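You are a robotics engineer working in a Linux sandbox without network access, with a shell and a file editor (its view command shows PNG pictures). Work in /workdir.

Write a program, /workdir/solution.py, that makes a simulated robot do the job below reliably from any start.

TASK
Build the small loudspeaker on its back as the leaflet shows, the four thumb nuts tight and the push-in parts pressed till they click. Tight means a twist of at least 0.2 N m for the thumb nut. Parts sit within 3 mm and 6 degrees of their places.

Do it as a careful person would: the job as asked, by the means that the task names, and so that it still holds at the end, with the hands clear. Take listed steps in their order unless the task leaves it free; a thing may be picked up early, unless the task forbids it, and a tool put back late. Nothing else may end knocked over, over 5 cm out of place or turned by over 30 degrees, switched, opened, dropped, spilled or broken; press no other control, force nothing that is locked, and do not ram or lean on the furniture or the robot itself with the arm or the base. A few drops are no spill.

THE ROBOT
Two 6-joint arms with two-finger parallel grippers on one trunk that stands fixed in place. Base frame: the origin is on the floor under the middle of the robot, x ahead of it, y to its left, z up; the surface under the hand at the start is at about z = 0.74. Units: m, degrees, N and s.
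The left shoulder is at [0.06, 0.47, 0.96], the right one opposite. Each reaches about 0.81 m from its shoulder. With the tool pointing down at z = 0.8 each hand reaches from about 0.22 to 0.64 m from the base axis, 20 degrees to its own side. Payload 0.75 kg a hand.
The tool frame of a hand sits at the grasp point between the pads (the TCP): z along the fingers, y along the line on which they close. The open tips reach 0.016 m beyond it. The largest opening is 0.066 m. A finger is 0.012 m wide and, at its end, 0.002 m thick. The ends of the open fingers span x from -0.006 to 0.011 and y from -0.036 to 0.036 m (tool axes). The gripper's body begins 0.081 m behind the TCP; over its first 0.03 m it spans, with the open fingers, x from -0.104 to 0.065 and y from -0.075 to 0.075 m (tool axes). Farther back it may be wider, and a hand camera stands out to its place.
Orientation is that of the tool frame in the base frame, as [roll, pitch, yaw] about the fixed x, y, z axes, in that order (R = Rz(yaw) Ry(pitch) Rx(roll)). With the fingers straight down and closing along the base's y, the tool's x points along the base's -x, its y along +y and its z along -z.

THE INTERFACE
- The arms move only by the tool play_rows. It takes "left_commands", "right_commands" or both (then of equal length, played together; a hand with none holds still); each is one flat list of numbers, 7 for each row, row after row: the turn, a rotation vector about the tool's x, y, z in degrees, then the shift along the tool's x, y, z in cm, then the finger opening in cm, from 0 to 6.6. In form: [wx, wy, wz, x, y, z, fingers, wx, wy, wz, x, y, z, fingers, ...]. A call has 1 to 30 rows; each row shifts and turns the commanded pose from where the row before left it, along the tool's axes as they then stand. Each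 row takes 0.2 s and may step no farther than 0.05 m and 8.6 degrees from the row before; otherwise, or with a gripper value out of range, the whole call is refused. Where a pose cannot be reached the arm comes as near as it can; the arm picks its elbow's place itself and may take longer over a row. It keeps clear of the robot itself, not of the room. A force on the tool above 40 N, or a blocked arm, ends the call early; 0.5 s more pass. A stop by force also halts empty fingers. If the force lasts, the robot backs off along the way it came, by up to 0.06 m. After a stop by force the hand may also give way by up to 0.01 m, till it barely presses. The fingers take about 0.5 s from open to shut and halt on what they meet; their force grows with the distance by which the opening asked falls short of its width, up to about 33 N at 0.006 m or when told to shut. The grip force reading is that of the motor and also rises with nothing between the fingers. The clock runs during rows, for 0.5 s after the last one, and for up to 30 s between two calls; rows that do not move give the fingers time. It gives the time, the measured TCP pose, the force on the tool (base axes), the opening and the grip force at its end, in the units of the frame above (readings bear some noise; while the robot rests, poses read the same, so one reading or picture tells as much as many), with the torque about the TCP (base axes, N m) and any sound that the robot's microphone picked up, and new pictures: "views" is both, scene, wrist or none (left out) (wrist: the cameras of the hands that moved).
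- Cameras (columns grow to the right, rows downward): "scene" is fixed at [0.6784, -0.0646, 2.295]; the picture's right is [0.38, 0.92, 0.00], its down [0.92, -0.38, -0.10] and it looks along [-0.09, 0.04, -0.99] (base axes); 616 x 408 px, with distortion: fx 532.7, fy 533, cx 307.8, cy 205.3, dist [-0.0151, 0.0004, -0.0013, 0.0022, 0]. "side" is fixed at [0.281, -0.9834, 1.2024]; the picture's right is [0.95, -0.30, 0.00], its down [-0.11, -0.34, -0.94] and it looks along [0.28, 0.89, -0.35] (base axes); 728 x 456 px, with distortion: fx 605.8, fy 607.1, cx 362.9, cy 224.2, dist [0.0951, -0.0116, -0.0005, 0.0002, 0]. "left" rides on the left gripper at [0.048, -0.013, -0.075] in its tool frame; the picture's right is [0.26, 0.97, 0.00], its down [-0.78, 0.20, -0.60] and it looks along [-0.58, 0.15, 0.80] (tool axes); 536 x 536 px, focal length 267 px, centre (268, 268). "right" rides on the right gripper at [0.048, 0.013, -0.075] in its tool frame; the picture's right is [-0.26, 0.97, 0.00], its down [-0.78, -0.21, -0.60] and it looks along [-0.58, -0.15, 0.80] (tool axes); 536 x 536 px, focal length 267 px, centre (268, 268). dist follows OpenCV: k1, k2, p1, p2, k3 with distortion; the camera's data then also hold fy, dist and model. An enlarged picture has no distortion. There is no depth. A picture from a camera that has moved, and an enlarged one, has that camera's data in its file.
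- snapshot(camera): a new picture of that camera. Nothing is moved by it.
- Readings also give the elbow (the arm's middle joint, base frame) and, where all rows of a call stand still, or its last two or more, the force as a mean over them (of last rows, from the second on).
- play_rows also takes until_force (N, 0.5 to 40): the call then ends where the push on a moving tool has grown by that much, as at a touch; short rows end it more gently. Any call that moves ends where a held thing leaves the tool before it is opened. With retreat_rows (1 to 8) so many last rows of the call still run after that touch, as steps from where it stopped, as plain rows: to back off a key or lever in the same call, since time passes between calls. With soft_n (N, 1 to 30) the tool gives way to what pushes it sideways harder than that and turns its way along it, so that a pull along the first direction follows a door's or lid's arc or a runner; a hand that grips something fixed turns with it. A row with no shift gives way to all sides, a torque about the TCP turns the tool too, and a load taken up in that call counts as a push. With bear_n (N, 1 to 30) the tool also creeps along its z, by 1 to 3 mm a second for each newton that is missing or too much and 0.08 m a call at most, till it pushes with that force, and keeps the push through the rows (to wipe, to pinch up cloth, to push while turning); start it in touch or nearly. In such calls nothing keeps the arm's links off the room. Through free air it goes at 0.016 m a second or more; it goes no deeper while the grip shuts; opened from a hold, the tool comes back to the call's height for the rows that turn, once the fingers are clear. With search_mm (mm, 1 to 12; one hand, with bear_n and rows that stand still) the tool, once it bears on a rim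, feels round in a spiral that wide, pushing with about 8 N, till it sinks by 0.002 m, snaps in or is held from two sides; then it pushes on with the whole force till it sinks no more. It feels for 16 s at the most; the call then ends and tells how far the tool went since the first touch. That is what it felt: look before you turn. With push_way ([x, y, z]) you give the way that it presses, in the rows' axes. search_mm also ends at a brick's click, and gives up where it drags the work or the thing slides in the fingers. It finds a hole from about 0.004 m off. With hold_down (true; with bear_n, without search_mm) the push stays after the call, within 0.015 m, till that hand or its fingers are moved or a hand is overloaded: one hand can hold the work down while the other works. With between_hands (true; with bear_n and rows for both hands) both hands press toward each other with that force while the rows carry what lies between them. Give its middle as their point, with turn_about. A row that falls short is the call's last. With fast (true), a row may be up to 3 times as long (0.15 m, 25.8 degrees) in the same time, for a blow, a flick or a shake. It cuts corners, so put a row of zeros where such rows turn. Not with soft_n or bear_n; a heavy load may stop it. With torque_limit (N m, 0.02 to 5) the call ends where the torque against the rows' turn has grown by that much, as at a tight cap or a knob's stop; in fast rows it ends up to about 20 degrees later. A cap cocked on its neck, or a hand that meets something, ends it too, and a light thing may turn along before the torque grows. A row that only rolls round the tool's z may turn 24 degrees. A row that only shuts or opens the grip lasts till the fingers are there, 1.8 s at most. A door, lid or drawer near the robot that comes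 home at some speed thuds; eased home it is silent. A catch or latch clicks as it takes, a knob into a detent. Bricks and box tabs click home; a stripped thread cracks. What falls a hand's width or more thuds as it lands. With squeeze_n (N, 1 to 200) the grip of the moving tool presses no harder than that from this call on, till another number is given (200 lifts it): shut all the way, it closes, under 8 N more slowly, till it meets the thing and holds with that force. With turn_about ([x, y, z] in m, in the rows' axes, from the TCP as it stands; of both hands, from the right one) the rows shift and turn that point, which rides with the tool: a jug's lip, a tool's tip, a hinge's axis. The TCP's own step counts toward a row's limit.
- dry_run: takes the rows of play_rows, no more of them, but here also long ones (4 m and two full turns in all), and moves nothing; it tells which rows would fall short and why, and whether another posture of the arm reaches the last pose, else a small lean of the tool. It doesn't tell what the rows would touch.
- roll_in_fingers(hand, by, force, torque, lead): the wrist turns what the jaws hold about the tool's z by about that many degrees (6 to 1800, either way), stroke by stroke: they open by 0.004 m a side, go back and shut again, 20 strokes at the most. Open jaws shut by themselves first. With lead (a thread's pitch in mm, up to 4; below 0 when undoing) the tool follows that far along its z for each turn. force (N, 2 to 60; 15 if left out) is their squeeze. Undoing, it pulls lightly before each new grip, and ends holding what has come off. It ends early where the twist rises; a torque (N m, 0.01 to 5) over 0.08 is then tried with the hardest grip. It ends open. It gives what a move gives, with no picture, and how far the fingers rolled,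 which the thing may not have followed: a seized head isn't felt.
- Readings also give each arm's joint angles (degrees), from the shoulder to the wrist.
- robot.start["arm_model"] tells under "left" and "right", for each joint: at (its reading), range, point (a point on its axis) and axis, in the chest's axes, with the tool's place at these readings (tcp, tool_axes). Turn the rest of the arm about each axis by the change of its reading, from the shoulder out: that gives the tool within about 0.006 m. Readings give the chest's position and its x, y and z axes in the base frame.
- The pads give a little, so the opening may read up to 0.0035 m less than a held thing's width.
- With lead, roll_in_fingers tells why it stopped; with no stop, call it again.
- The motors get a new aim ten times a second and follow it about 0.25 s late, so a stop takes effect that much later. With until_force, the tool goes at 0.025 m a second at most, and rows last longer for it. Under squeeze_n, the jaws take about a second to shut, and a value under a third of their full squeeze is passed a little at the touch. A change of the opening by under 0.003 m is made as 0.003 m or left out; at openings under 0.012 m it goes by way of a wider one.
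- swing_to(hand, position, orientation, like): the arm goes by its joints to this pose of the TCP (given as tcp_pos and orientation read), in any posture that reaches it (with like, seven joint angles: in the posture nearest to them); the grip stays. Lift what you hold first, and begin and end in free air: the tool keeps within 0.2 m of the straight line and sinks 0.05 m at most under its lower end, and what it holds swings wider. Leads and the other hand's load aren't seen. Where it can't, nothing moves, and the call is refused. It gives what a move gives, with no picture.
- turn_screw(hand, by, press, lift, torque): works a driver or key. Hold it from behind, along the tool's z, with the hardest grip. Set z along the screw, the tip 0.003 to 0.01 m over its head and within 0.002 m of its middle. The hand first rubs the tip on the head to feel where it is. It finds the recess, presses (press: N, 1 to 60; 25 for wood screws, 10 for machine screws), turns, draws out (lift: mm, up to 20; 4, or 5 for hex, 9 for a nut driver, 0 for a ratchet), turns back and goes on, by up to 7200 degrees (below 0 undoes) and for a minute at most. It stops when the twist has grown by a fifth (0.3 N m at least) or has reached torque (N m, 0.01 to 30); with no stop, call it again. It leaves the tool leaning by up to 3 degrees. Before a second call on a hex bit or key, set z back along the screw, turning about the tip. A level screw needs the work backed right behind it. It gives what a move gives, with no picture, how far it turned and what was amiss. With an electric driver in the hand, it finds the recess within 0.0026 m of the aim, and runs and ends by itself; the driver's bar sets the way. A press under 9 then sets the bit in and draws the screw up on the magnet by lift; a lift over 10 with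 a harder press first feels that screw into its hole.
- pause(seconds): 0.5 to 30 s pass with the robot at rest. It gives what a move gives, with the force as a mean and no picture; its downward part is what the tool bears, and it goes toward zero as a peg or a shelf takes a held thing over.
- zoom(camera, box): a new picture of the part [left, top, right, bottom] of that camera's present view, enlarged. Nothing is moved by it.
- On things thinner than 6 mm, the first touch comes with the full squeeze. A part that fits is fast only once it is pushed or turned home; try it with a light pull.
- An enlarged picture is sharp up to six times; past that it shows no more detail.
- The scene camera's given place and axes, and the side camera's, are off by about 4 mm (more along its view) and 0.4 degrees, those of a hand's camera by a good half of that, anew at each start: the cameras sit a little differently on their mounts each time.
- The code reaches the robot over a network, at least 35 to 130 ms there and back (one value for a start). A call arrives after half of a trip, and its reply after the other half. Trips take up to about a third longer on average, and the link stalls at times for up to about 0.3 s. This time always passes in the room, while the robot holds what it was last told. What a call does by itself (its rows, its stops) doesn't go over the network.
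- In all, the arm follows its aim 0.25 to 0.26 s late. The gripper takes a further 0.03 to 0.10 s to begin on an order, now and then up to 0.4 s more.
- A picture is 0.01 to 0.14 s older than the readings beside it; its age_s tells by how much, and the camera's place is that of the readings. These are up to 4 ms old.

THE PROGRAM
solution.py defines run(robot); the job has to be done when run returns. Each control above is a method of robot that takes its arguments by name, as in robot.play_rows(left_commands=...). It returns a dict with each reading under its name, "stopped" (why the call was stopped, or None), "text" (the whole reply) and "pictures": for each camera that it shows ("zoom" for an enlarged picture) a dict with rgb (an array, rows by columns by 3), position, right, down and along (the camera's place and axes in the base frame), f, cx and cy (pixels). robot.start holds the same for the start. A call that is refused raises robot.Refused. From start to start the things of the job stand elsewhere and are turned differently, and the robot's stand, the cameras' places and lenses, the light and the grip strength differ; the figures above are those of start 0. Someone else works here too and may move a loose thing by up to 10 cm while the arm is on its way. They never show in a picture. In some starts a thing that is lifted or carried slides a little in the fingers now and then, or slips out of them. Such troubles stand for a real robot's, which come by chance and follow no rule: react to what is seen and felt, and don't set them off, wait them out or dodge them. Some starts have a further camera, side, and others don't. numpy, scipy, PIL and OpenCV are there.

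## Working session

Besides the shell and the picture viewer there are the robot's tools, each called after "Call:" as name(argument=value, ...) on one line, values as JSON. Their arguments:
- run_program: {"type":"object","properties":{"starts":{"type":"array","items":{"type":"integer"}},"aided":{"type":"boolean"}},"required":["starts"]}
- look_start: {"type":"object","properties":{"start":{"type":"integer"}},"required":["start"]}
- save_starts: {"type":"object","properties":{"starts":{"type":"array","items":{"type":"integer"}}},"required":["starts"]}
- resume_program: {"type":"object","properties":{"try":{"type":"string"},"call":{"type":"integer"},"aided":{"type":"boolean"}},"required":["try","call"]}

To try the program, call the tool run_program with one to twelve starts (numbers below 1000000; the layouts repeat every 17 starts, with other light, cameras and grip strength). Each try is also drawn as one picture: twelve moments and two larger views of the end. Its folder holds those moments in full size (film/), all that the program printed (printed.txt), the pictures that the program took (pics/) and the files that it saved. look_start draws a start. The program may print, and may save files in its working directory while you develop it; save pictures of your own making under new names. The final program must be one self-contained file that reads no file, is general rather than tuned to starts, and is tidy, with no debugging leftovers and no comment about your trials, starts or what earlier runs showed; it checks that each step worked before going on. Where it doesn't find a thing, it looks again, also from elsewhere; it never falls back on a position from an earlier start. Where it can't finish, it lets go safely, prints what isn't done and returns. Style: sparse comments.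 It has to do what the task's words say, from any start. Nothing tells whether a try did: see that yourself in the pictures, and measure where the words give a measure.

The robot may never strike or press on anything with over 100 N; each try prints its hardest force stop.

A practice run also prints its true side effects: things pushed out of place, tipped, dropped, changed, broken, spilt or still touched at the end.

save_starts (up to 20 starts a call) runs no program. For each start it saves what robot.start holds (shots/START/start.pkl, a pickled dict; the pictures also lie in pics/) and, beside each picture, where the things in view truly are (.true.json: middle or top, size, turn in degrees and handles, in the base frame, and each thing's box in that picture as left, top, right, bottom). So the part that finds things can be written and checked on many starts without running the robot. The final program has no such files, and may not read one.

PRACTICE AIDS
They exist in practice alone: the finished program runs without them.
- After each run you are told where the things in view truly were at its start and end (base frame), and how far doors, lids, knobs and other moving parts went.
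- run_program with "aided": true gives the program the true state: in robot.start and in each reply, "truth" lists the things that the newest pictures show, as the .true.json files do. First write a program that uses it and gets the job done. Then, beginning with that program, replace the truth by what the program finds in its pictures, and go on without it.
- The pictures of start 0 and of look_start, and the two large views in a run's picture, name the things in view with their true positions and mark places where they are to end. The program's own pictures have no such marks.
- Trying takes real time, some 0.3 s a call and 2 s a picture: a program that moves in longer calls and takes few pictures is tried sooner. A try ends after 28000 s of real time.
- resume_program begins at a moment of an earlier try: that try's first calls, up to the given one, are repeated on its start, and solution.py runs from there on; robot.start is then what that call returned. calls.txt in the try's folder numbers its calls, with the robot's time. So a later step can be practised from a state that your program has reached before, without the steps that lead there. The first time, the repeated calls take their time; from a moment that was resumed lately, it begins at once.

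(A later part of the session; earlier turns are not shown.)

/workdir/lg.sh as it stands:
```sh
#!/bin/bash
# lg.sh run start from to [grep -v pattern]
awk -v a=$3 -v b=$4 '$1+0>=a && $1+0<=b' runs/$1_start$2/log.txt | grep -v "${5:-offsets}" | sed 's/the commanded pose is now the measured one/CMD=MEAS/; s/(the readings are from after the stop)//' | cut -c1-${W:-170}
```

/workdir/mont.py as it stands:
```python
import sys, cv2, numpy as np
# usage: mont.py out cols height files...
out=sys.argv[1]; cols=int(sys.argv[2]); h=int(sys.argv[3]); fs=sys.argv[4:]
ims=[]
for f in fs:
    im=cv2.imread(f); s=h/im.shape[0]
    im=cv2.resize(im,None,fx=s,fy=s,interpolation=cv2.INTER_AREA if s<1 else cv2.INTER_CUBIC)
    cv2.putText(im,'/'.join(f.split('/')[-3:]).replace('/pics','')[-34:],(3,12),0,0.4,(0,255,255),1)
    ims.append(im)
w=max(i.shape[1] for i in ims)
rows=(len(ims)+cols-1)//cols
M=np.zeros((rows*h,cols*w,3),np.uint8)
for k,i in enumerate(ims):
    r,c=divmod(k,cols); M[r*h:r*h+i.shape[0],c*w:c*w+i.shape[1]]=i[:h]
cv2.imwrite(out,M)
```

```bash
cd /workdir && W=150 ./lg.sh 030 68 205 380 "offsets\|rise \[\|cand \|found \|descend miss\| fit \| call \|hold " | head -60; echo; W=160 ./lg.sh 030 71 648 690 "offsets\|rise \[\|cand \|found "
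```

```text
208 GRIP block gap 49.1 width 49.4
213 MISS block [-2.8 4.4 89.0] [2.7 4.3 0.5]
213 TRUTH block [0.318, 0.104, 0.863] -90.0 3 [0.849, 0.877]
215 MISS block [-2.4 0.9 0.8] [-0.3 -0.4 0.4]
215 TRUTH block [0.318, 0.101, 0.774] -90.0 2 [0.761, 0.787]
217 MISS block [-1.3 0.0 0.9] [0.2 -0.1 -0.0]
217 TRUTH block [0.319, 0.101, 0.774] -90.0 2 [0.761, 0.786]
219 MISS block [-1.5 0.9 -0.0] [-0.1 0.1 -0.0]
219 TRUTH block [0.319, 0.101, 0.773] -90.0 2 [0.76, 0.785]
221 MISS block [-1.6 1.1 0.4] [0.4 0.1 -0.1]
221 TRUTH block [0.319, 0.101, 0.773] -90.0 2 [0.76, 0.786]
223 MISS block [-1.4 0.9 -0.6] [0.4 -0.1 -0.4]
223 TRUTH block [0.319, 0.101, 0.772] -90.0 2 [0.759, 0.785]
225 MISS block [-2.2 -0.0 -0.2] [-0.0 -0.1 0.3]
225 TRUTH block [0.318, 0.1, 0.772] -90.0 2 [0.759, 0.785]
226 FED block 5.832 limit 2.0
228 WIGGLED block -0.031
229 FED block -0.418 limit 2.0
230 MISS block [0.4 1.4 0.3] [-0.4 -0.8 0.8]
230 TRUTH block [0.32, 0.101, 0.762] -89.0 2 [0.75, 0.775]
233 SEATED block 0.843 [1.0 1.0 0.0] [-0.5 0.6 0.6]
233 TRUTH block [0.32, 0.101, 0.762] -90.0 0 [0.75, 0.774]
233 TRUTH cabinet [0.295, 0.051, 0.785] -90.0 0 [0.74, 0.831]
233 CHECKPOINT baffle
233 RELAY baffle right tilt 0.0 pen 2.4 [ 0.678 -0.317  0.747] [ 0.53  -0.065  0.74 ] [-0. -0.  1.]
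241 GRIP baffle gap 52.6 width 53.3
250 RELAY baffle right tilt 20.0 pen 0.0 [ 0.534 -0.065  0.74 ] [ 0.515 -0.02   0.74 ] [-0.  0.  1.]
256 GRIP baffle gap 43.0 width 44.2
265 RELAY baffle right tilt 20.0 pen 0.0 [ 0.52  -0.017  0.74 ] [ 0.53  -0.065  0.74 ] [ 0. -0.  1.]
271 GRIP baffle gap 43.2 width 44.2
280 RELAY baffle right tilt 20.0 pen 0.0 [ 0.534 -0.063  0.74 ] [ 0.5   -0.035  0.74 ] [-0.  0.  1.]
286 GRIP baffle gap 43.4 width 44.2
295 RELAY baffle right tilt 20.0 pen 0.0 [ 0.504 -0.032  0.74 ] [ 0.56  -0.095  0.74 ] [ 0. -0.  1.]
302 GRIP baffle gap 43.0 width 44.2
310 RELAY baffle right tilt 20.0 pen 0.0 [ 0.564 -0.094  0.74 ] [ 0.53  -0.065  0.74 ] [0. 0. 1.]
317 GRIP baffle gap 43.2 width 44.2
326 RELAY baffle right tilt 20.0 pen 0.0 [ 0.534 -0.062  0.74 ] [ 0.5   -0.035  0.74 ] [ 0. -0.  1.]
332 GRIP baffle gap 43.4 width 44.2
340 RELAY baffle right tilt 20.0 pen 0.0 [ 0.504 -0.033  0.74 ] [ 0.575 -0.065  0.74 ] [-0.  0.  1.]
346 GRIP baffle gap 43.4 width 44.2
367 RELAY baffle right tilt 20.0 pen 0.0 [ 0.579 -0.064  0.745] [ 0.56  -0.065  0.74 ] [0. 0. 1.]
373 GRIP baffle gap 43.9 width 44.2

648 call l 1169.4 [345.4 -21.2 843.5] 32.3 [-2.2, 4.0, 9.0] -0.03 -134.0
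648 PRESSED 14 -0.458
649 call l 1170.4 [343.8 -23.  844.1] 53.8 [0.6, -0.8, 6.7] 0.01 -134.1
650 call l 1171.9 [343.4 -21.7 868.8] 54.1 [-1.2, 2.5, -7.1] 0.0 -134.1
651 fit 246 baffle q 0.9 n 261 [0.0 0.3 0.2] [0.0 0.1 -0.0]
651 fit 247 vent q 0.9 n 154 [0.0 0.1 0.3] [-0.0 0.1 0.0]
651 SEATED vent 0.895 [0.1 0.2 0.3] [-0.0 0.1 0.0]
651 TRUTH vent [0.35, -0.022, 0.808] 138.0 0 [0.782, 0.833]
651 TRUTH cabinet [0.304, 0.014, 0.785] -98.0 0 [0.74, 0.831]
651 CHECKPOINT knob
652 call l 1173.4 [343.7 -21.8 879.5] 54.1 [-1.9, 3.8, -6.8] -0.01 -134.1
653 call l 1175.9 [ 56.8 177.6 984.6] 54.1 [0.7, -11.9, 3.0] -0.07 -4.4
662 fit 248 baffle q 0.94 n 290 [-1.0 0.4 0.8] [0.1 -0.0 -0.1]
662 RELAY knob right tilt -20.0 pen 0.0 [ 0.34  -0.136  0.74 ] [ 0.335 -0.2    0.74 ] [0. 0. 1.]
663 call r 1181.8 [  60.9 -175.6  986.5] 36.8 [-0.2, -1.6, -1.8] 0.02 0.1
664 call r 1183.6 [ 335.6 -136.4  862.8] 36.8 [-7.5, -6.6, 2.0] 0.11 -40.4
665 call r 1185.4 [ 342.9 -125.   838.6] 36.8 [-5.4, -3.1, 1.2] -0.01 -45.6 stops so far: 1, the hardest at 56 N stopped in row 6 (right hand): the force on the
665 TROUBLE the right arm was stopped ['  File "solution.py", line 1475, in take', '    arm.descend(arm.drawn_in(shifted(aimed, EZ * height)), 0.005)', '    ~~~
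666 call r 1186.8 [ 343.9 -125.9  839. ] 48.6 [-1.4, -1.1, 0.6] -0.03 -45.4 stops so far: 1, the hardest at 56 N
667 call r 1188.0 [ 346.4 -123.3  881.7] 48.6 [-1.8, -0.7, -9.2] -0.04 -41.8 stops so far: 1, the hardest at 56 N
668 call r 1189.8 [  61.3 -172.8  983. ] 48.6 [1.5, 10.5, 0.4] 0.01 -0.2 stops so far: 1, the hardest at 56 N
677 fit 249 baffle q 0.93 n 307 [0.9 2.6 0.5] [-0.0 0.0 0.5]
677 RELAY knob right tilt -20.0 pen 0.0 [ 0.339 -0.137  0.74 ] [ 0.335 -0.2    0.74 ] [0. 0. 1.]
678 call r 1195.8 [  60.9 -174.7  983. ] 35.8 [0.9, 9.6, 1.3] 0.05 -0.2 stops so far: 1, the hardest at 56 N
679 call r 1197.7 [ 335.6 -137.7  863.2] 35.8 [-7.5, -7.4, 1.8] 0.1 -40.6 stops so far: 1, the hardest at 56 N
680 call r 1199.7 [ 341.  -133.6  803.6] 35.8 [2.6, 3.3, 4.8] 0.11 -47.6 stops so far: 1, the hardest at 56 N
680 descend miss [-0.1 -0.1 0.6] [-0.1 -0.4 0.2] lead [-0.2 -0.   0.   0.2 -0.2 -0.3]
681 fit 250 knob q 0.98 n 49 [1.3 0.6 -1.0] [0.4 -0.1 0.0]
682 call r 1202.0 [ 343.2 -134.1  762.1] 35.8 [1.7, 2.5, 3.7] 0.19 -56.4 stops so far: 1, the hardest at 56 N
682 descend miss [0.9 -0.7 0.3] [0.1 -0.1 0.0] lead [-0.1  0.  -0.  -0.1 -0.2  0.2]
683 call r 1203.0 [ 343.  -134.6  761.3] 15.4 [-3.9, -2.8, 5.6] -0.1 -56.5 stops so far: 1, the hardest at 56 N
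683 GRIP knob gap 15.4 width 16.2
684 call r 1204.3 [ 344.1 -135.   794.5] 15.4 [-0.7, 1.7, -7.4] -0.11 -52.0 stops so far: 1, the hardest at 56 N
685 fit 251 knob q 0.95 n 76 [-0.3 -0.7 0.1] [1.0 0.0 0.0]
685 hold knob [ 7.4  0.1 21.2] [-0.327 -0.003 -0.945]
686 call r 1206.4 [ 345.  -135.   875.3] 15.4 [-1.0, -0.9, -8.6] -0.09 -42.8 stops so far: 1, the hardest at 56 N
687 call r 1207.5 [ 336.5 -196.7  867.6] 15.4 [7.9, 8.2, -4.7] 0.01 -48.6 stops so far: 1, the hardest at 56 N
688 fit 252 knob q 0.91 n 76 [-0.2 -0.4 -0.1] [1.1 0.3 -0.0]
688 hold knob [ 7.2  0.1 21.4] [-0.326 -0.009 -0.945]
689 call r 1209.9 [ 338.  -197.1  773.9] 15.4 [2.7, 1.2, 5.0] 0.18 -64.9 stops so far: 1, the hardest at 56 N
689 descend miss [0.9 0.5 -0.4] [-0.2 0.0 -0.2] lead [-0.1 -0.1  0.2  0.5 -0.2 -0.5]
690 call r 1211.3 [ 338.2 -196.7  761.2] 15.4 [2.1, 1.0, 9.5] 0.19 -69.8 stops so far: 1, the hardest at 56 N
```

```bash
cd /workdir && W=160 ./lg.sh 030 80 622 690 "offsets\|rise \[\|cand \|found "; echo; W=160 ./lg.sh 030 71 283 300 "offsets\|rise \[\|cand \|found "; echo;  W=160 ./lg.sh 030 82 512 531 "offsets\|rise \[\|cand \|found "
```

```text
622 call l 1067.9 [346.2  11.3 886.9] 30.4 [2.1, -2.9, 3.6] -0.01 -123.3
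622 descend miss [-0.6 -1.4 0.7] [-0.3 -0.0 0.1] lead [ 0.  -0.5 -0.1 -0.3 -0.1  0.1]
623 fit 261 vent q 0.68 n 157 [-0.5 -0.3 -0.3] [-0.2 0.5 -0.0]
623 fit 262 vent q 0.64 n 159 [1.4 0.0 0.7] [-0.1 -1.2 0.0]
623 hold vent [ 3.8  1.  57.6] [-0.048  0.011 -0.999]
623 fit 263 baffle q 0.7 n 261 [-0.0 0.1 0.3] [-0.0 0.1 0.0]
623 MISS vent [0.4 -0.1 0.7] [-0.4 0.1 0.1]
623 TRUTH vent [0.347, 0.016, 0.855] -22.0 2 [0.829, 0.881]
624 call l 1069.8 [346.6  11.6 876.8] 30.4 [3.5, -6.0, 5.0] 0.0 -123.3
624 FED vent 37.802 limit 38.8
625 call l 1072.4 [345.6  11.4 841.1] 30.4 [2.9, -6.5, 4.3] -0.01 -123.5
625 SUNK 2.145
626 call l 1075.7 [345.6  11.6 840. ] 30.4 [6.4, -12.5, 17.4] 0.01 -123.5
627 call l 1076.5 [345.6  11.5 840.1] 30.4 [-0.8, 0.4, 10.9] 0.02 -123.5
627 PRESSED 14 1.142
628 call l 1079.5 [345.5  11.6 840.3] 30.4 [3.4, -6.1, 32.0] 0.09 -123.4
629 call l 1080.3 [345.3  11.7 840.4] 30.4 [-0.9, 1.3, 11.2] 0.06 -123.4
629 PRESSED 28 1.478
630 call l 1081.3 [344.    8.9 841.5] 54.1 [0.7, -0.8, 7.4] -0.01 -123.6
631 call l 1082.7 [344.4   8.7 866.5] 54.3 [-0.1, 0.9, -6.5] -0.01 -123.5
632 call l 1083.7 [344.5   8.5 867.8] 28.3 [-0.7, 1.6, -5.6] 0.03 -123.4
633 call l 1084.8 [344.5   8.1 876.6] 28.3 [-1.3, 0.0, -7.2] 0.01 -123.4
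634 call l 1087.2 [347.8   9.8 888.2] 28.3 [-6.2, 9.6, -1.4] -0.06 -0.4
635 call l 1089.4 [349.4   7.2 877.2] 28.3 [1.7, -3.1, 5.2] -0.02 -0.3
635 descend miss [0.8 0.2 1.5] [-0.3 0.0 -0.1] lead [-0.1 -0.3 -0.2 -0.1 -0.  -0.1]
636 fit 264 baffle q 0.78 n 114 [-0.1 0.1 -0.1] [-0.1 0.0 0.3]
637 call l 1092.1 [349.    6.7 856.1] 28.3 [2.3, -3.6, 4.5] -0.03 -0.1
637 descend miss [0.5 -0.7 0.7] [0.1 0.0 -0.3] lead [-0.1 -0.5  0.3 -0.1 -0.4 -0.3]
638 call l 1095.9 [348.    8.4 848.6] 28.3 [3.0, -5.0, 34.7] -0.02 0.0 heard: snap
639 call l 1096.8 [347.9   8.5 848.8] 28.3 [-2.6, 2.1, 11.2] -0.02 0.1
639 TOP PRESSED -1.091
640 call l 1098.2 [349.5   8.3 882.9] 28.3 [-1.2, -0.4, -6.5] 0.01 -0.4
640 TOP CLICK
641 fit 265 baffle q 0.86 n 105 [-0.3 -0.0 -0.0] [-0.1 0.0 0.3]
641 fit 266 vent q 0.87 n 127 [0.3 1.4 -0.1] [-3.0 -0.1 0.0]
641 SEATED vent 0.866 [0.2 4.1 -0.1] [-3.0 -0.1 0.0]
641 TRUTH vent [0.348, 0.018, 0.808] -21.0 0 [0.782, 0.833]
641 TRUTH cabinet [0.297, 0.048, 0.785] -89.0 0 [0.74, 0.831]
641 TROUBLE the vent does not sit in its place ['Traceback (most recent call last):', '  File "solution.py", line 1802, in persist', '    return step(*args)', '
642 call l 1099.3 [350.2   8.4 884.3] 40.3 [-1.0, 1.8, -6.5] 0.01 0.1
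643 call l 1100.5 [350.    8.9 919.7] 40.3 [0.0, 1.1, -6.9] 0.01 -0.2
644 call l 1102.4 [ 63.7 174.  983.7] 40.3 [1.1, -9.6, 2.6] 0.02 0.3
653 fit 267 baffle q 0.84 n 259 [-2.3 3.1 0.5] [-0.0 -0.1 0.3]
654 call l 1110.0 [333.   33.3 902.7] 40.3 [-8.6, 14.2, -2.7] 0.03 0.3
655 fit 268 baffle q 0.79 n 165 [-0.0 -1.0 -0.2] [-0.0 0.0 0.3]
655 fit 269 vent q 0.95 n 104 [0.2 3.1 -0.5] [-1.2 -0.3 -0.0]
655 fit 270 vent q 0.95 n 105 [-0.5 3.3 -5.5] [-1.3 0.1 -1.1]
655 fit 271 vent q 0.98 n 111 [-1.9 5.6 -5.6] [-0.9 -0.6 -8.3]
655 fit 272 vent q 0.5 n 126 [-0.4 4.8 -4.0] [-3.6 -3.2 0.0]
655 fit 273 vent q 0.34 n 124 [-2.1 3.4 -1.8] [-4.9 -1.7 -0.0]
655 fit 274 vent q 0.3 n 126 [-2.5 3.8 -1.7] [-5.9 -3.2 0.0]
655 fit 275 vent q 0.25 n 107 [-3.2 -1.6 0.6] [4.8 -5.5 0.0]
655 fit 276 vent q 0.15 n 119 [-4.3 0.9 -3.6] [0.1 -4.7 0.0]
655 AT SEAT vent 0.982 [-1.9 5.6 7.4] [-0.9 -0.6 -8.3]
655 INSTALL vent left [0.346 0.022 0.789]
656 call l 1113.0 [333.9  32.1 903. ] 54.3 [-8.8, 13.3, -1.9] 0.03 0.3
657 call l 1114.3 [343.9  17.2 906.1] 54.3 [-10.0, 16.1, -1.9] 0.01 -38.8
658 call l 1116.3 [344.4  15.4 890.1] 54.3 [2.6, -2.3, 4.6] 0.01 -39.0
658 descend miss [-0.2 1.3 1.7] [-0.3 -0.1 0.2] lead [-0.1 -0.1 -0.3 -0.1 -0.  -0.2]
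659 fit 277 vent q 0.95 n 130 [2.5 -1.9 -6.8] [0.5 0.2 -0.0]
660 call l 1118.7 [347.2  10.2 840. ] 54.3 [2.4, -3.1, 5.1] -0.03 -39.1
660 descend miss [0.2 -1.3 -1.5] [0.4 0.0 -0.1] lead [-0.  -0.6  0.4 -0.2 -0.5 -0.1]
661 call l 1120.2 [346.   10.2 839.7] 31.7 [5.6, -8.6, 11.5] 0.05 -39.0
661 GRIP vent gap 31.7 width 34.0
662 call l 1121.3 [342.5  15.4 847.9] 32.0 [-0.3, -1.9, -22.8] 0.17 -38.6
663 call l 1122.3 [342.9  15.1 864.7] 32.5 [5.6, -8.4, -17.0] 0.25 -38.6
664 fit 278 vent q 0.42 n 167 [-0.5 3.3 -0.9] [0.8 0.2 0.0]
664 fit 279 vent q 0.64 n 153 [1.6 0.9 -5.9] [1.7 -4.2 -0.6]
664 SLID [1.6 0.9 -5.9] [1.7 -4.2 -0.6]
664 hold vent [ 4.9  1.7 63.6] [-0.033 -0.071 -0.997]
665 call l 1123.9 [348.8   9.7 903.7] 0.0 [-2.5, 3.4, -0.3] -0.03 -39.3 stopped in row 1 (left hand): the held thing left the tool; CMD=MEAS
665 TROUBLE the vent slipped out of the fingers ['  File "solution.py", line 660, in play', '    if self.send(rows[first:first + 30]):', '       ~~~~~~~~~^^^^^^
666 call l 1125.0 [348.8   9.6 903.8] 12.0 [-2.9, 5.6, -1.3] -0.01 -39.3
667 call l 1126.4 [350.    7.  952.8] 12.0 [0.2, 0.3, -7.3] 0.01 -39.4
668 call l 1128.5 [ 62.7 174.1 983.6] 12.0 [0.0, -11.3, 3.7] 0.02 0.5
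677 fit 280 baffle q 0.21 n 258 [-0.6 0.2 -0.1] [0.0 -0.0 -0.1]
677 fit 281 baffle q 0.76 n 272 [-2.1 8.7 0.1] [0.0 -0.1 -2.1]
678 call l 1136.9 [330.7  37.3 903.1] 12.0 [-7.4, 13.3, -2.0] -0.01 0.6
679 fit 282 baffle q 0.74 n 144 [1.2 1.5 -0.0] [-0.0 -0.0 -0.0]
679 fit 283 vent q 0.92 n 61 [0.6 -1.0 -0.8] [-0.9 -0.5 0.0]
679 fit 284 vent q 0.86 n 73 [-1.6 1.0 -4.5] [0.6 1.0 0.2]
679 fit 285 vent q 0.73 n 67 [-6.1 1.8 -5.6] [0.3 4.0 -0.3]
679 fit 286 vent q 0.52 n 82 [-5.0 4.8 -3.2] [0.3 -2.6 -0.0]
679 fit 287 vent q 0.53 n 67 [-5.6 1.4 -2.3] [-3.8 -0.9 -0.0]
679 fit 288 vent q 0.39 n 57 [-3.5 1.3 -1.1] [-4.5 -2.2 -0.0]
679 fit 289 vent q 0.38 n 59 [-3.4 2.8 -1.8] [-3.8 -4.4 -0.0]
679 fit 290 vent q 0.32 n 55 [1.4 -0.8 0.8] [0.4 3.2 0.0]
679 AT SEAT vent 0.918 [0.6 -1.0 0.2] [-0.9 -0.5 0.0]
680 fit 291 baffle q 0.98 n 88 [0.4 0.7 0.1] [-0.0 -0.0 -0.0]
680 fit 292 vent q 0.93 n 72 [0.2 -0.2 0.1] [0.0 -0.0 -0.0]
680 SEATED vent 0.931 [0.2 -0.2 0.1] [0.0 -0.0 -0.0]
680 TRUTH vent [0.346, 0.023, 0.808] -24.0 0 [0.782, 0.833]
680 TRUTH cabinet [0.297, 0.054, 0.785] -92.0 0 [0.74, 0.831]
680 CHECKPOINT knob
680 RELAY knob right tilt -41.0 pen 0.0 [ 0.643 -0.062  0.74 ] [ 0.485 -0.185  0.74 ] [0. 0. 1.]
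681 call r 1139.8 [  64.5 -177.6  986.9] 35.9 [-0.7, 4.0, 2.9] -0.03 -2.1
682 call l 1141.5 [ 63.7 173.9 983.4] 12.0 [0.7, -10.0, 2.8] -0.01 0.4
683 call r 1143.7 [632.7 -62.6 813.4] 35.9 [-17.1, -13.0, 3.4] 0.0 7.9
684 call r 1146.4 [635.1 -59.4 796.3] 35.9 [-3.5, -2.2, 3.3] -0.06 8.7
684 descend miss [-3.1 0.3 -4.8] [-0.5 0.6 0.2] lead [-0.2 -0.4 -0.1 -0.2 -0.3  0.1]
685 fit 293 knob q 1.0 n 69 [0.4 3.5 0.0] [0.1 -0.2 0.0]
686 call r 1149.2 [637.5 -59.8 757.7] 35.9 [-15.3, -11.5, 7.0] -0.04 10.8
686 descend miss [-0.7 -3.8 -3.4] [-0.5 0.2 -0.3] lead [-0.1 -0.3 -0.8  0.4 -0.3 -0.4]
687 call r 1151.9 [637.  -54.8 757.6] 35.9 [-18.0, -14.7, 5.3] -0.07 9.5
687 descend miss [-1.1 1.3 -3.3] [0.1 0.7 0.2] lead [-0.1 -0.8 -0.1 -0.5 -0.8  0.3]
688 call r 1154.7 [639.3 -55.9 764.2] 35.9 [-4.7, -3.4, 4.4] -0.08 10.3
688 descend miss [1.2 0.1 3.2] [0.2 -0.3 0.0] lead [-0.  -0.5 -0.2 -0.5 -0.6  0.3]
689 call r 1155.7 [640.4 -55.9 764.5] 15.1 [4.9, 4.2, 2.3] -0.09 10.6
689 GRIP knob gap 15.1 width 16.2
690 call r 1157.1 [644.3 -51.9 813.2] 15.1 [20.1, 16.7, -6.4] 0.03 9.2

283 fit 110 nut q 0.95 n 94 [1.1 0.4 -0.1] [0.6 -1.5 0.0]
283 hold nut [ 3.   0.1 18.4] [-0.027 -0.    -1.   ]
283 fit 111 baffle q 0.92 n 284 [0.2 -0.2 0.4] [-0.1 -0.0 -0.3]
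283 MISS nut [-1.2 1.8 -0.3] [-0.2 -0.0 0.1]
283 TRUTH nut [0.365, -0.066, 0.843] -28.0 2 [0.835, 0.851]
284 call r 469.3 [361.7 -63.7 853.8] 25.6 [0.9, 3.9, 5.1] -0.03 -152.0
284 descend miss [-0.3 -0.6 -0.2] [-0.2 -0.1 0.1] lead [-0.1 -0.4  0.2 -0.  -0.4 -0.1]
285 fit 112 nut q 0.95 n 94 [1.1 0.4 -0.2] [0.7 -1.6 0.0]
285 hold nut [ 3.1  0.1 18.5] [-0.03  0.   -1.  ]
285 fit 113 baffle q 0.92 n 279 [0.2 -0.4 0.5] [-0.1 -0.0 -0.3]
285 MISS nut [-1.2 1.2 -0.5] [-0.1 -0.2 0.1]
285 TRUTH nut [0.365, -0.067, 0.843] -28.0 2 [0.835, 0.85]
286 call r 472.0 [361.6 -63.4 854.8] 25.6 [2.7, 2.6, 4.9] -0.05 -151.9
286 descend miss [-0.5 -0.0 0.7] [0.1 -0.3 -0.0] lead [-0.2 -0.3  0.1  0.  -0.3 -0.2]
287 fit 114 nut q 0.95 n 94 [1.1 0.4 -0.1] [0.7 -1.6 0.0]
287 hold nut [ 3.1  0.  18.4] [-0.029  0.001 -1.   ]
287 fit 115 baffle q 0.92 n 288 [0.3 -0.1 0.3] [-0.1 -0.0 -0.3]
287 MISS nut [-1.2 1.8 0.5] [0.2 -0.2 -0.0]
287 TRUTH nut [0.365, -0.066, 0.844] -28.0 2 [0.836, 0.851]
288 call r 474.8 [362.9 -62.9 853.6] 25.6 [3.2, 3.9, 4.2] -0.04 -152.0
288 descend miss [0.9 0.2 -0.4] [0.1 0.1 -0.1] lead [-0.1 -0.4  0.1 -0.  -0.3 -0.2]
289 fit 116 nut q 0.95 n 94 [1.1 0.4 -0.1] [0.6 -1.6 0.0]
289 hold nut [ 3.1  0.  18.4] [-0.029 -0.    -1.   ]
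289 fit 117 baffle q 0.91 n 289 [0.2 -0.2 0.6] [-0.1 -0.0 -0.2]
289 MISS nut [-0.3 2.3 -0.8] [0.1 0.0 -0.1]
289 TRUTH nut [0.366, -0.066, 0.842] -28.0 2 [0.835, 0.85]
290 call r 476.3 [363.2 -62.5 848.7] 25.6 [4.4, 7.4, 10.9] -0.04 -152.0
290 FED nut 6.361
291 call r 480.5 [366.  -65.  843.3] 24.3 [10.6, 14.1, 7.7] 0.08 156.3
292 fit 118 nut q 0.82 n 95 [-0.3 0.0 2.6] [-1.7 0.5 0.0]
292 hold nut [ 1.8 -0.4 15.8] [ 0.032  0.002 -0.999]
292 fit 119 baffle q 0.82 n 189 [-0.2 0.3 0.5] [-0.0 -0.1 0.1]
292 MISS nut [-0.2 -1.1 3.7] [-1.5 3.3 50.9]
292 TRUTH nut [0.368, -0.067, 0.836] 9.0 0 [0.829, 0.843]
293 call r 486.1 [356.9 -57.9 839.5] 39.7 [3.8, 12.4, 0.9] -0.04 -155.7
293 err [ 4.813 -5.025  3.771] bias [0. 0. 0.]
294 call r 487.7 [365.4 -62.9 840.4] 40.0 [-0.3, -2.3, -3.5] 0.08 -97.8
294 err [-3.67   2.951  2.878] bias [ 2.406 -2.513  1.886]
295 call r 489.5 [364.  -63.5 839.9] 40.3 [6.4, 8.5, -3.6] 0.0 -157.1
295 err [-2.204  0.569  3.39 ] bias [ 0.572 -1.037  3.325]
296 call r 494.8 [365.5 -67.2 839.6] 0.0 [7.0, 8.9, -1.4] -0.03 156.3
296 STROKE 314 313.389 False 0.03 0.0
296 TROUBLE the fingers lost the nut ['Traceback (most recent call last):', '  File "solution.py", line 1802, in persist', '    return step(*args)', '  File "so
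297 call r 495.9 [365.6 -67.  839.5] 12.2 [9.0, 12.4, -0.9] 0.03 156.5
298 call r 497.1 [365.4 -67.2 871.7] 12.2 [-1.2, -1.6, -6.4] -0.05 156.5
299 call r 498.2 [365.1 -67.3 886.6] 12.2 [-0.9, -1.5, -7.4] -0.04 156.5
300 call r 501.0 [  61.4 -174.6  982.4] 12.2 [0.2, 11.4, 0.3] -0.01 0.8

512 fit 234 nut q 0.72 n 97 [0.3 0.7 0.2] [-0.3 0.0 0.0]
512 fit 235 nut q 0.87 n 98 [2.5 1.5 2.6] [0.5 -2.9 0.1]
512 SLID [2.5 1.5 2.6] [0.5 -2.9 0.1]
512 hold nut [ 6.3  0.4 14.6] [-0.047 -0.025 -0.999]
512 fit 236 baffle q 0.67 n 150 [-1.0 -1.8 0.3] [-0.1 -0.1 -0.4]
512 MISS nut [-1.5 -1.6 22.5] [-2.4 -0.8 -0.3]
512 TRUTH nut [0.221, -0.052, 0.865] -138.0 5 [0.856, 0.873]
513 call r 971.8 [224.8 -60.9 851. ] 25.9 [1.2, 1.8, 4.7] -0.04 -153.3
513 descend miss [0.4 -1.2 1.0] [-0.0 -0.3 -0.1] lead [-0.1 -0.1 -0.1 -0.  -0.3 -0.2]
514 fit 237 nut q 0.89 n 98 [-0.1 -0.2 -0.4] [-0.4 -0.2 -0.0]
514 hold nut [ 6.1  0.5 15. ] [-0.045 -0.032 -0.998]
514 fit 238 baffle q 0.77 n 136 [-1.6 -1.7 0.3] [-0.0 -0.1 -0.7]
514 MISS nut [-0.6 -0.9 0.6] [-0.7 -0.4 0.4]
514 TRUTH nut [0.221, -0.051, 0.843] -138.0 3 [0.835, 0.851]
515 call r 974.3 [223.5 -59.9 849.4] 25.9 [2.1, 2.3, 4.4] -0.06 -153.6
515 descend miss [0.3 -0.4 -0.8] [0.2 0.0 0.0] lead [-0.  -0.1 -0.3 -0.1 -0.  -0. ]
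516 fit 239 nut q 0.92 n 98 [-0.0 -0.2 -0.4] [-0.2 -0.3 -0.0]
516 hold nut [ 6.2  0.6 15. ] [-0.049 -0.03  -0.998]
516 fit 240 baffle q 0.62 n 133 [-0.8 -0.7 0.5] [-0.1 -0.1 -0.3]
516 MISS nut [-2.9 0.3 -1.1] [0.3 -0.0 -0.2]
516 TRUTH nut [0.219, -0.05, 0.842] -138.0 2 [0.834, 0.849]
517 call r 976.8 [223.8 -59.  850.9] 25.9 [1.0, 2.0, 4.6] -0.05 -153.5
517 descend miss [-0.7 0.4 0.4] [-0.2 0.1 -0.1] lead [-0.1 -0.2 -0.1 -0.1 -0.2 -0.2]
518 fit 241 nut q 0.83 n 98 [0.0 -0.1 -0.3] [-0.2 -0.3 -0.0]
518 hold nut [ 6.3  0.6 14.9] [-0.049 -0.03  -0.998]
518 fit 242 baffle q 0.62 n 139 [-0.7 -0.9 0.4] [-0.1 -0.1 -0.4]
518 MISS nut [-2.7 1.2 0.2] [-0.4 0.1 0.0]
518 TRUTH nut [0.22, -0.049, 0.843] -138.0 3 [0.835, 0.851]
519 call r 979.2 [224.2 -59.4 851.2] 25.9 [0.2, 2.9, 4.2] -0.06 -153.8
519 descend miss [-0.1 0.3 0.9] [0.0 0.1 0.1] lead [-0.1 -0.1 -0.1 -0.1 -0.3 -0.1]
520 fit 243 nut q 0.84 n 98 [0.1 -0.1 -0.3] [-0.3 -0.2 -0.0]
520 hold nut [ 6.3  0.6 14.9] [-0.047 -0.031 -0.998]
520 fit 244 baffle q 0.82 n 143 [-1.0 -0.9 0.1] [-0.1 -0.0 -0.7]
520 MISS nut [-1.3 0.8 0.9] [-0.3 0.1 0.5]
520 TRUTH nut [0.22, -0.05, 0.843] -137.0 3 [0.835, 0.851]
521 call r 981.7 [223.4 -57.8 848.7] 25.9 [0.1, 2.4, 4.6] -0.02 -153.3
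521 descend miss [0.0 1.7 -1.3] [-0.0 0.0 0.0] lead [-0.1 -0.3  0.1 -0.1 -0.3 -0.1]
522 fit 245 nut q 0.85 n 98 [0.1 -0.2 -0.4] [-0.3 -0.4 -0.0]
522 hold nut [ 6.4  0.7 15. ] [-0.05  -0.032 -0.998]
522 fit 246 baffle q 0.75 n 144 [-1.0 -0.6 0.1] [-0.0 -0.1 -0.6]
522 MISS nut [-1.9 2.1 -1.7] [-0.2 -0.2 0.0]
522 TRUTH nut [0.219, -0.048, 0.841] -138.0 2 [0.833, 0.848]
523 call r 984.2 [222.9 -59.  849.1] 25.9 [-0.1, 2.4, 4.9] -0.03 -153.1
523 descend miss [-0.5 0.3 -1.0] [-0.2 -0.1 -0.1] lead [-0.2 -0.3  0.1 -0.  -0.3 -0.2]
524 fit 247 nut q 0.83 n 98 [0.1 -0.1 -0.4] [-0.2 -0.3 -0.0]
524 hold nut [ 6.4  0.6 15. ] [-0.049 -0.03  -0.998]
524 fit 248 baffle q 0.83 n 134 [-0.8 -0.6 0.2] [-0.1 -0.0 -0.7]
524 MISS nut [-2.6 0.9 -1.1] [-0.3 -0.1 0.0]
524 TRUTH nut [0.219, -0.049, 0.841] -138.0 3 [0.833, 0.849]
525 call r 985.7 [223.2 -59.2 845.7] 25.9 [0.8, 3.9, 11.9] -0.07 -153.1
525 FED nut 7.466
526 call r 991.8 [229.8 -58.8 839.6] 23.5 [6.8, 17.4, 6.3] 0.12 155.8
527 fit 249 nut q 0.82 n 96 [0.0 -1.6 2.5] [-0.4 -0.0 0.0]
527 hold nut [ 4.7  0.3 12.1] [-0.041 -0.025 -0.999]
527 fit 250 baffle q 0.63 n 147 [-0.5 -0.1 0.2] [-0.1 -0.0 -0.3]
527 MISS nut [-0.6 1.4 4.4] [3.0 0.6 49.6]
527 TRUTH nut [0.222, -0.048, 0.837] -69.0 0 [0.83, 0.844]
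528 call r 996.1 [226.1 -56.8 839.3] 39.4 [0.9, 4.8, -2.3] -0.01 -155.9
528 err [ 0.619 -0.931  3.41 ] bias [0. 0. 0.]
529 call r 1001.3 [229.3 -58.4 839.6] 0.0 [2.8, 6.8, -1.4] 0.0 156.0
529 STROKE 314 312.995 False -0.0 0.0
529 TROUBLE the fingers lost the nut ['Traceback (most recent call last):', '  File "solution.py", line 1802, in persist', '    return step(*args)', '  File "so
530 call r 1002.3 [229.2 -58.6 839.6] 11.9 [3.0, 6.3, -0.7] -0.05 156.7
531 call r 1003.5 [229.4 -59.  872.4] 11.9 [-0.6, -0.5, -7.2] -0.03 156.7
```

```bash
cd /workdir && for d in runs/030*; do echo "$d $(grep -h 'RELAY\|HAUL' $d/log.txt | awk '{printf "%s ", ($2=="HAUL"?"H":$3)}')"; done; W=150 ./lg.sh 030 68 366 420 "offsets\|rise \[\|cand \|found \|descend miss\| fit \| call \|hold " | head -20; ls runs/030_start68/*.png; cat src/b_shape.py
```

```text
runs/030_start68 tweeter tweeter nut nut H board block baffle baffle baffle baffle baffle baffle baffle baffle baffle baffle baffle baffle baffle nut nut nut vent vent vent 
runs/030_start69 woofer knob H board block block baffle nut nut nut nut vent 
runs/030_start70 nut nut H board baffle nut 
runs/030_start71 nut nut H nut nut nut vent vent vent vent knob knob 
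runs/030_start72 board vent vent knob H nut nut nut tweeter vent 
runs/030_start73 vent nut nut nut H H 
runs/030_start74 board H baffle nut nut vent vent 
runs/030_start75 vent nut H board nut nut nut vent vent 
runs/030_start76 block nut H nut nut nut vent vent 
runs/030_start78 nut knob H block nut nut tweeter vent vent 
runs/030_start80 H nut nut nut nut nut woofer vent vent knob 
runs/030_start82 nut knob H nut nut tweeter vent vent vent 
367 RELAY baffle right tilt 20.0 pen 0.0 [ 0.579 -0.064  0.745] [ 0.56  -0.065  0.74 ] [0. 0. 1.]
373 GRIP baffle gap 43.9 width 44.2
383 RELAY baffle right tilt 20.0 pen 0.0 [ 0.566 -0.061  0.74 ] [ 0.515 -0.065  0.74 ] [-0. -0.  1.]
389 GRIP baffle gap 43.2 width 44.2
398 RELAY baffle right tilt 20.0 pen 0.0 [ 0.521 -0.061  0.74 ] [ 0.515 -0.02   0.74 ] [0. 0. 1.]
404 GRIP baffle gap 43.2 width 44.2
412 RELAY baffle right tilt 20.0 pen 0.0 [ 0.519 -0.018  0.74 ] [ 0.515 -0.065  0.74 ] [-0. -0.  1.]
418 GRIP baffle gap 43.2 width 44.2
runs/030_start68/film.png
runs/030_start68/survey_11.png
runs/030_start68/survey_367.png
runs/030_start68/survey_40.png
runs/030_start68/survey_56.png
runs/030_start68/survey_858.png
runs/030_start68/survey_885.png
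runs/030_start68/survey_915.png
runs/030_start68/survey_944.png
runs/030_start68/survey_973.png

# ---------------------------------------------------------------- shapes

class Shape:
    """Boxes (with holes along z), wedges and bodies turned about z, given in mm."""

    def __init__(self):
        self.boxes, self.holes, self.cones, self.wedges, self.lines, self.rings = [], [], [], [], [], []

    def box(self, centre, size, z, colour, holes=()):
        lo = np.r_[np.subtract(centre, np.divide(size, 2)), z[0]] * MM
        hi = np.r_[np.add(centre, np.divide(size, 2)), z[1]] * MM
        self.boxes.append(np.r_[lo, hi, colour])
        for a, b in itertools.combinations(itertools.product((0, 1), repeat=3), 2):
            if np.abs(np.subtract(a, b)).sum() == 1:
                self.lines.append(np.r_[np.where(a, hi, lo), np.where(b, hi, lo)])
        for x, y, r in holes:
            self.holes.append((len(self.boxes) - 1, x * MM, y * MM, r * MM))
            self.rings += [np.array([x, y, h, r]) * MM for h in z]
        return self

    def lathe(self, centre, *profile):
        """profile: (radius, height, colour of the stretch that follows), from the foot up and inward."""
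        for (r0, z0, colour), (r1, z1, _) in zip(profile, profile[1:]):
            z1 = z1 + 0.02 * (z0 == z1)
            self.cones.append(np.r_[np.array([*centre, r0, z0, r1, z1]) * MM, colour])
        self.rings += [np.array([*centre, z, r]) * MM for r, z, _ in profile if r > 0]
        return self

    def wedge(self, *sections):
        """A black convex body through rectangles (z, x range, y range); the first stretch has edges."""
        corners = np.array([[(x, y, z) for x in xs for y in ys] for z, xs, ys in sections]) * MM
        self.wedges.append(np.unique(ConvexHull(corners.reshape(-1, 3)).equations.round(7), axis=0))
        tip, back = corners[:2]
        self.lines += [np.r_[a, b] for a, b in zip([*tip, *tip], [*back, *tip[[1, 3, 0, 2]]])]
        return self

    def distance(self, X):
        """Distance from points to the shape, with its holes filled and its cones widened to cylinders."""
        gaps = [np.abs(X - (b[:3] + b[3:6]) / 2) - (b[3:6] - b[:3]) / 2 for b in self.boxes]
        gaps += [np.c_[np.hypot(*(X[:, :2] - c[:2]).T) - max(c[2], c[4]),
                       np.abs(X[:, 2] - (c[3] + c[5]) / 2) - abs(c[5] - c[3]) / 2] for c in self.cones]
        return min((np.linalg.norm(np.maximum(g, 0), axis=1) + np.minimum(g.max(1), 0)).min() for g in gaps)

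    def cast(self, eye, rays):
        """Depth, colour and normal of the first surface along each ray."""
        n = np.arange(len(rays))
        depth, colour, normal = np.full(len(n), np.inf), np.zeros((len(n), 3)), np.zeros((len(n), 3))
        rays = np.where(np.abs(rays) < 1e-9, 1e-9, rays)
        if self.boxes:
            B = np.array(self.boxes)
            a, b = (B[:, :3] - eye) / rays[:, None], (B[:, 3:6] - eye) / rays[:, None]
            near = np.minimum(a, b)
            enter, leave, face = near.max(2), np.maximum(a, b).min(2), near.argmax(2)
            for k, x, y, r in self.holes:
                o, d = eye[:2] - (x, y), rays[:, :2]
                qa, qb = (d * d).sum(1), d @ o
                root = np.sqrt(np.maximum(qb * qb - qa * (o @ o - r * r), 0))
                inside = ((-qb - root) / qa < enter[:, k]) & (enter[:, k] < (-qb + root) / qa)
                enter[inside, k], face[inside, k] = ((-qb + root) / qa)[inside], 0
            enter[(enter > leave) | (enter < 0)] = np.inf
            k = enter.argmin(1)
            depth, colour, normal = enter[n, k], B[k, 6:], -np.eye(3)[face[n, k]] * np.sign(rays)
        if self.cones:
            C = np.array(self.cones)
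            slope = (C[:, 4] - C[:, 2]) / (C[:, 5] - C[:, 3])
            o, r, dr = eye[:2] - C[:, :2], C[:, 2] + slope * (eye[2] - C[:, 3]), rays[:, 2:] * slope
            qa, qb = (rays[:, :2] ** 2).sum(1)[:, None] - dr * dr, rays[:, :2] @ o.T - r * dr
            disc = qb * qb - qa * ((o * o).sum(1) - r * r)
            t = (np.array([-1, 1])[:, None, None] * np.sqrt(np.abs(disc)) - qb) / qa
            along = (eye[2] + t * rays[:, 2:] - C[:, 3]) / (C[:, 5] - C[:, 3])
            t = np.where((disc > 0) & (along >= 0) & (along <= 1) & (t > 0), t, np.inf).min(0)
            k = t.argmin(1)
            hit = t[n, k] < depth
            k, t = k[hit], t[n, k][hit]
            out = unit(np.c_[unit(o[k] + t[:, None] * rays[hit, :2]), -slope[k]])
            depth[hit], colour[hit] = t, C[k, 6:]
            normal[hit] = -out * np.sign((out * rays[hit]).sum(1))[:, None]
        for planes in self.wedges:
            speed = rays @ planes[:, :3].T + 1e-12
            t = -(planes[:, :3] @ eye + planes[:, 3]) / speed
            enter, leave = np.where(speed < 0, t, -np.inf).max(1), np.where(speed < 0, np.inf, t).min(1)
            hit = (enter < leave) & (enter > 0) & (enter < depth)
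            depth[hit], colour[hit], normal[hit] = enter[hit], BLACK, 0
        return depth, colour, normal

    def outline(self, eye, pitch):
        """Points and tangents on all edges and silhouettes; pitch(points) gives their spacing."""
        lines = list(self.lines)
        for x, y, r0, z0, r1, z1, *_ in self.cones:
            to = eye[:2] - (x, y)
            cos = (r0 + (r1 - r0) / (z1 - z0) * (eye[2] - z0)) / (norm(to) + 1e-9)
            for side in (-1, 1) if abs(cos) < 1 else ():
                d = level(bearing(to) + side * np.arccos(cos))
                lines.append(np.r_[(x, y, z0) + r0 * d, (x, y, z1) + r1 * d])
        points, tangents = [], []
        for line in lines:
            a, b = line[:3], line[3:]
            n = int(norm(b - a) / pitch((a + b) / 2))
            points.append(a + (np.arange(n)[:, None] + 0.5) / max(n, 1) * (b - a))
            tangents.append(np.tile(unit(b - a), (n, 1)))
        for ring in self.rings:
            a = np.linspace(0, 2 * np.pi, max(8, int(2 * np.pi * ring[3] / pitch(ring[:3]))), endpoint=False)
            points.append(ring[:3] + ring[3] * np.c_[np.cos(a), np.sin(a), 0 * a])
            tangents.append(np.c_[-np.sin(a), np.cos(a), 0 * a])
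        return np.vstack(points), np.vstack(tangents)
```

```bash
cd /workdir && cat src/h_survey.py; python3 mont.py /tmp/m.png 2 800 runs/030_start68/survey_36*.png runs/030_start70/survey_58*.png; ls runs/030_start70/*.png
```

```text
# ---------------------------------------------------------------- finding the parts

AREA = np.array([[0.17, -0.76], [0.95, 0.72]])
# Largest first: how many there are of each part, and by which angles it may lie tipped.
STOCK = {"baffle": (1, [0]), "woofer": (1, [0]), "board": (1, [0]), "vent": (2, [85, 0]), "tweeter": (1, [0]),
         "block": (2, [0]), "nut": (4, [0]), "knob": (1, [0])}
TIPPED = {"nut": [90], "knob": [88]}
LEAST_WORTH = {"block": 1.12, "vent": 1.1, "nut": 0.85}
GLARES, SHADES = (0, (90, 110, 70), (100, 145, 190)), (0, (-85, -60, 0))


def flattened(tiles, eye, area):
    """Views from one place, joined into one that looks straight down, 1 mm to a pixel."""
    size = np.round((area[1] - area[0])[::-1] / MM).astype(int)
    centre = (area[1] - eye[:2])[::-1] / MM
    view = View({"rgb": np.zeros((*size[::-1], 3)), "f": (eye[2] - TABLE) / MM, "cx": centre[0], "cy": centre[1]},
                pose(eye, np.array([-EY, -EX, -EZ]).T))
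    ground = view.on_plane(np.indices(size).T.reshape(-1, 2), TABLE)
    total, weight = np.zeros_like(view.rgb), np.full(view.rgb.shape[:2], 1e-6, np.float32)
    for tile in tiles:
        at = np.float32(tile.project(ground)[0]).reshape(*weight.shape, 2)
        share = np.clip(np.minimum(at, tile.size - 1 - at).min(2), 0, 12)
        total += cv2.remap(tile.rgb, at, None, cv2.INTER_LINEAR) * share[..., None]
        weight += share
    view.rgb = total / weight[..., None]
    return view


def overhead_view(robot, correction):
    """The whole table, from enlarged pictures of the scene camera."""
    whole = View(robot.start["pictures"]["scene"])
    eye = whole.camera[:3, 3] + correction[:3]
    ground = np.array([(x, y, TABLE) for x in np.linspace(*AREA[:, 0], 60) for y in np.linspace(*AREA[:, 1], 110)])
    uv = whole.project(ground)[0]
    low, high = np.maximum(uv.min(0) - 4, 0).astype(int), np.minimum(uv.max(0) + 4, whole.size).astype(int)
    magnify = norm(eye - ground.mean(0)) / whole.f / (1.15 * MM)
    cuts = [np.linspace(a, b, int(np.ceil((b - a) * magnify / n)) + 1) for a, b, n in zip(low, high, whole.size)]
    tiles = []
    for (left, right), (top, bottom) in itertools.product(*(zip(c, c[1:]) for c in cuts)):
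        if ((uv > (left, top)) & (uv < (right, bottom))).all(1).mean() > 0.002:
            box = np.clip([left - 4, top - 4, right + 4, bottom + 4], 0, np.tile(whole.size, 2)).astype(int)
            picture = robot.zoom(camera="scene", box=box.tolist())["pictures"]["zoom"]
            tiles.append(View(picture, nudged(camera_pose(picture), correction)))
    return flattened(tiles, eye, AREA)


def resting(kind, tilt, height=0.0):
    """The pose of a part that rests with its middle above the origin, tipped by this angle."""
    T = pose(R=turn(EY * tilt * DEG))
    X = apply(T, CLOUDS[kind])
    return shifted(T, np.r_[-(X.min(0) + X.max(0))[:2] / 2, TABLE + height - X[:, 2].min()])


def tones(ratio):
    """Lightness and two hues of colours that are given as multiples of the table's."""
    mix = np.float32([[0.33, 0.33, 0.33], [2.2, -2.2, 0], [0.7, 0.7, -1.4]])
    return np.log(np.clip(ratio, 0.12, None), dtype=np.float32) @ mix.T


class Survey:
    """Finds parts in a flattened view by matching their likenesses, then their edges."""

    def __init__(self, view):
        self.view = view
        small = np.log(view.rgb[::4, ::4] + 4)
        middle = small[small.shape[0] // 4:, small.shape[1] // 8:-small.shape[1] // 8]
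        middle = middle[middle[..., 0] > middle[..., 2] + 0.25]
        wood = np.median(middle - middle.mean(1, keepdims=True), axis=0)
        woody = np.linalg.norm(small - small.mean(2, keepdims=True) - wood, axis=2) < 0.16
        woody = np.float32(woody & (small.mean(2) > np.median(middle.mean(1)) - 0.5))[..., None]
        ground = sum(w * cv2.GaussianBlur(np.dstack([small * woody, woody]), (0, 0), s) for s, w in ((7, 1), (35, 0.02)))
        ground = cv2.resize(np.exp(ground[..., :3] / (ground[..., 3:] + 1e-9)), tuple(view.size))
        self.tones = tones((view.rgb + 4) / ground)
        self.woody = cv2.resize(woody, tuple(view.size))
        self.maps = {cell: cv2.blur(self.tones, (cell, cell))[::cell, ::cell] for cell in (1, 2, 4)}
        self.explained = np.zeros(view.rgb.shape[:2], np.uint8)

    def pixels(self, kind, T):
        return outline_of(self.view.project(apply(T, CLOUDS[kind]))[0])

    def match(self, kind, T, reach, count=1):
        """Slides a part's likeness by up to reach (rows, columns); gives the best (score, pose) pairs."""
        uv = self.pixels(kind, T)
        cell = 4 if np.ptp(uv, axis=0).max() > 200 else 2 if kind not in ("nut", "knob") else 1
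        low, high = ((uv.min(0) - 6) // cell).astype(int), ((uv.max(0) + 6) // cell).astype(int) + 2
        grid = np.indices(high - low).T
        colour = self.view.render((grid + low).reshape(-1, 2) * cell, [(SHAPES[kind], T)])[1]
        margin = np.array(reach[::-1]) // cell
        frame = np.float32([[1, 0, margin[0] - low[0]], [0, 1, margin[1] - low[1]]])
        patch = cv2.warpAffine(self.maps[cell], frame, tuple(high - low + 2 * margin), flags=cv2.INTER_NEAREST)
        power = cv2.matchTemplate(patch ** 2, np.ones((*grid.shape[:2], 3), np.float32), cv2.TM_CCORR)
        brass, score = np.linalg.norm(colour - BRASS, axis=1, keepdims=True) < 20, 0
        for glare in (0,) if kind != "nut" else GLARES if T[2, 2] > 0.9 else SHADES:
            likeness = cv2.GaussianBlur(tones((colour + brass * glare) / WOOD).reshape(*grid.shape[:2], 3), (0, 0), 0.6)
            own = (likeness ** 2).sum()
            cross = cv2.matchTemplate(patch, likeness, cv2.TM_CCORR)
            score = np.maximum(score, cross / np.sqrt((power + 0.1 * own) * own / 1.1))
        nearness = (self.view.camera[2, 3] - apply(T, CLOUDS[kind].mean(0))[2]) / self.view.f
        found = []
        for _ in range(count):
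            _, best, _, at = cv2.minMaxLoc(score)
            du, dv = (at - margin) * cell * nearness
            found.append((best, shifted(T, (-dv, -du, 0))))
            cv2.circle(score, at, int(max(high - low) * 0.5), 0, -1)
        return found

    def plausible(self, kind, T):
        """Whether a part would lie here on bare table, clear of what has been found already."""
        body, ring = np.zeros((2, *self.explained.shape), np.uint8)
        corners = np.int32(self.pixels(kind, T))
        cv2.polylines(ring, [corners], True, 1, 50)
        cv2.fillConvexPoly(body, corners, 1)
        ring = (ring > body) & (self.explained == 0)
        return body.any() and ring.any() and self.explained[body > 0].mean() < 0.45 and self.woody[ring].mean() > 0.45

    def candidates(self, kind, rest, count):
        span = 0 if abs(rest[2, 2]) > 0.99 and not SHAPES[kind].boxes else 180 if kind == "block" else 360
        step = 10 if kind in ("cabinet", "baffle") else 20
        (width, height), found, tried, places = self.view.size, [], [], []
        strips = self.view.on_plane([(width * k / 6, height / 2) for k in (1, 3, 5)], TABLE)
        for (x, y, _), yaw in itertools.product(strips, range(0, span + (not span), step)):
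            T = flat_pose(x, y, 0, yaw * DEG) @ rest
            found += self.match(kind, T, (height // 2 - 24, width // 6 + 12), 2 * count + (2 if span else 8))
        for score, T in sorted(found, key=lambda f: -f[0]):
            place = T @ inv(rest)
            if score > 0.3 and len(places) < 2 * count + 2 and all(norm(place[:3, 3] - p) > 0.025 for p in tried):
                tried.append(place[:3, 3])
                if self.plausible(kind, T):
                    places.append(place)
        return [self.refine(kind, place, rest, span) for place in places]

    def refine(self, kind, place, rest, span):
        """The best pose near a place, with its worth; a part's two ends are told apart here."""
        results = []
        for flip in (0, 180) if span == 360 else (0,):
            score, T = max((self.match(kind, place @ flat_pose(0, 0, 0, (flip + a) * DEG) @ rest, (16, 16))[0]
                            for a in ((-10, -5, 0, 5, 10) if span else (0,))), key=lambda f: f[0])
            cov = spread(4, 4, 4, 3, 3, 3) if kind == "baffle" else spread(3, 3, 0.3, 0.2, 0.2, 4)
            fit = self.view.fit(SHAPES[kind], T, cov, reach=8 if SHAPES[kind].boxes else 4)
            results.append((score + 0.5 * fit.quality, fit.pose))
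        log("cand", kind, results[0][1][:2, 3], [np.round(r[0], 2) for r in results])  #D
        return max(results, key=lambda r: r[0])

    def explain(self, part):
        cv2.fillConvexPoly(self.explained, np.int32(self.pixels(part.kind, part.pose)), 1)

    def find(self, kind, count, tilts, height=0.0):
        found = [pair for tilt in tilts for pair in self.candidates(kind, resting(kind, tilt, height), count)]
        parts = []
        for worth, T in sorted(found, key=lambda f: -f[0]):
            if worth > LEAST_WORTH.get(kind, 1.0) and len(parts) < count and self.plausible(kind, T):
                parts.append(Part(kind, T))
                self.explain(parts[-1])
                log("found", kind, T[:3, 3], T[:3, 2], round(worth, 2))  #D
        return parts

    def clutter(self):
        """Points on the table that show edges of other things."""
        smooth = cv2.GaussianBlur(self.tones[..., 0], (0, 0), 1.5)
        known = cv2.dilate(self.explained, cv2.getStructuringElement(cv2.MORPH_ELLIPSE, (41, 41)))
        _, labels, stats, _ = cv2.connectedComponentsWithStats(np.uint8((np.hypot(*np.gradient(smooth)) > 0.025) > known))
        edges = (labels > 0) & (stats[labels, cv2.CC_STAT_AREA] > 120)
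        return self.view.on_plane(np.argwhere(edges[::2, ::2])[:, ::-1] * 2, TABLE)[:, :2]
runs/030_start70/film.png
runs/030_start70/survey_10.png
runs/030_start70/survey_229.png
runs/030_start70/survey_289.png
runs/030_start70/survey_38.png
runs/030_start70/survey_582.png
runs/030_start70/survey_621.png
runs/030_start70/survey_660.png
runs/030_start70/survey_699.png
runs/030_start70/survey_738.png
```

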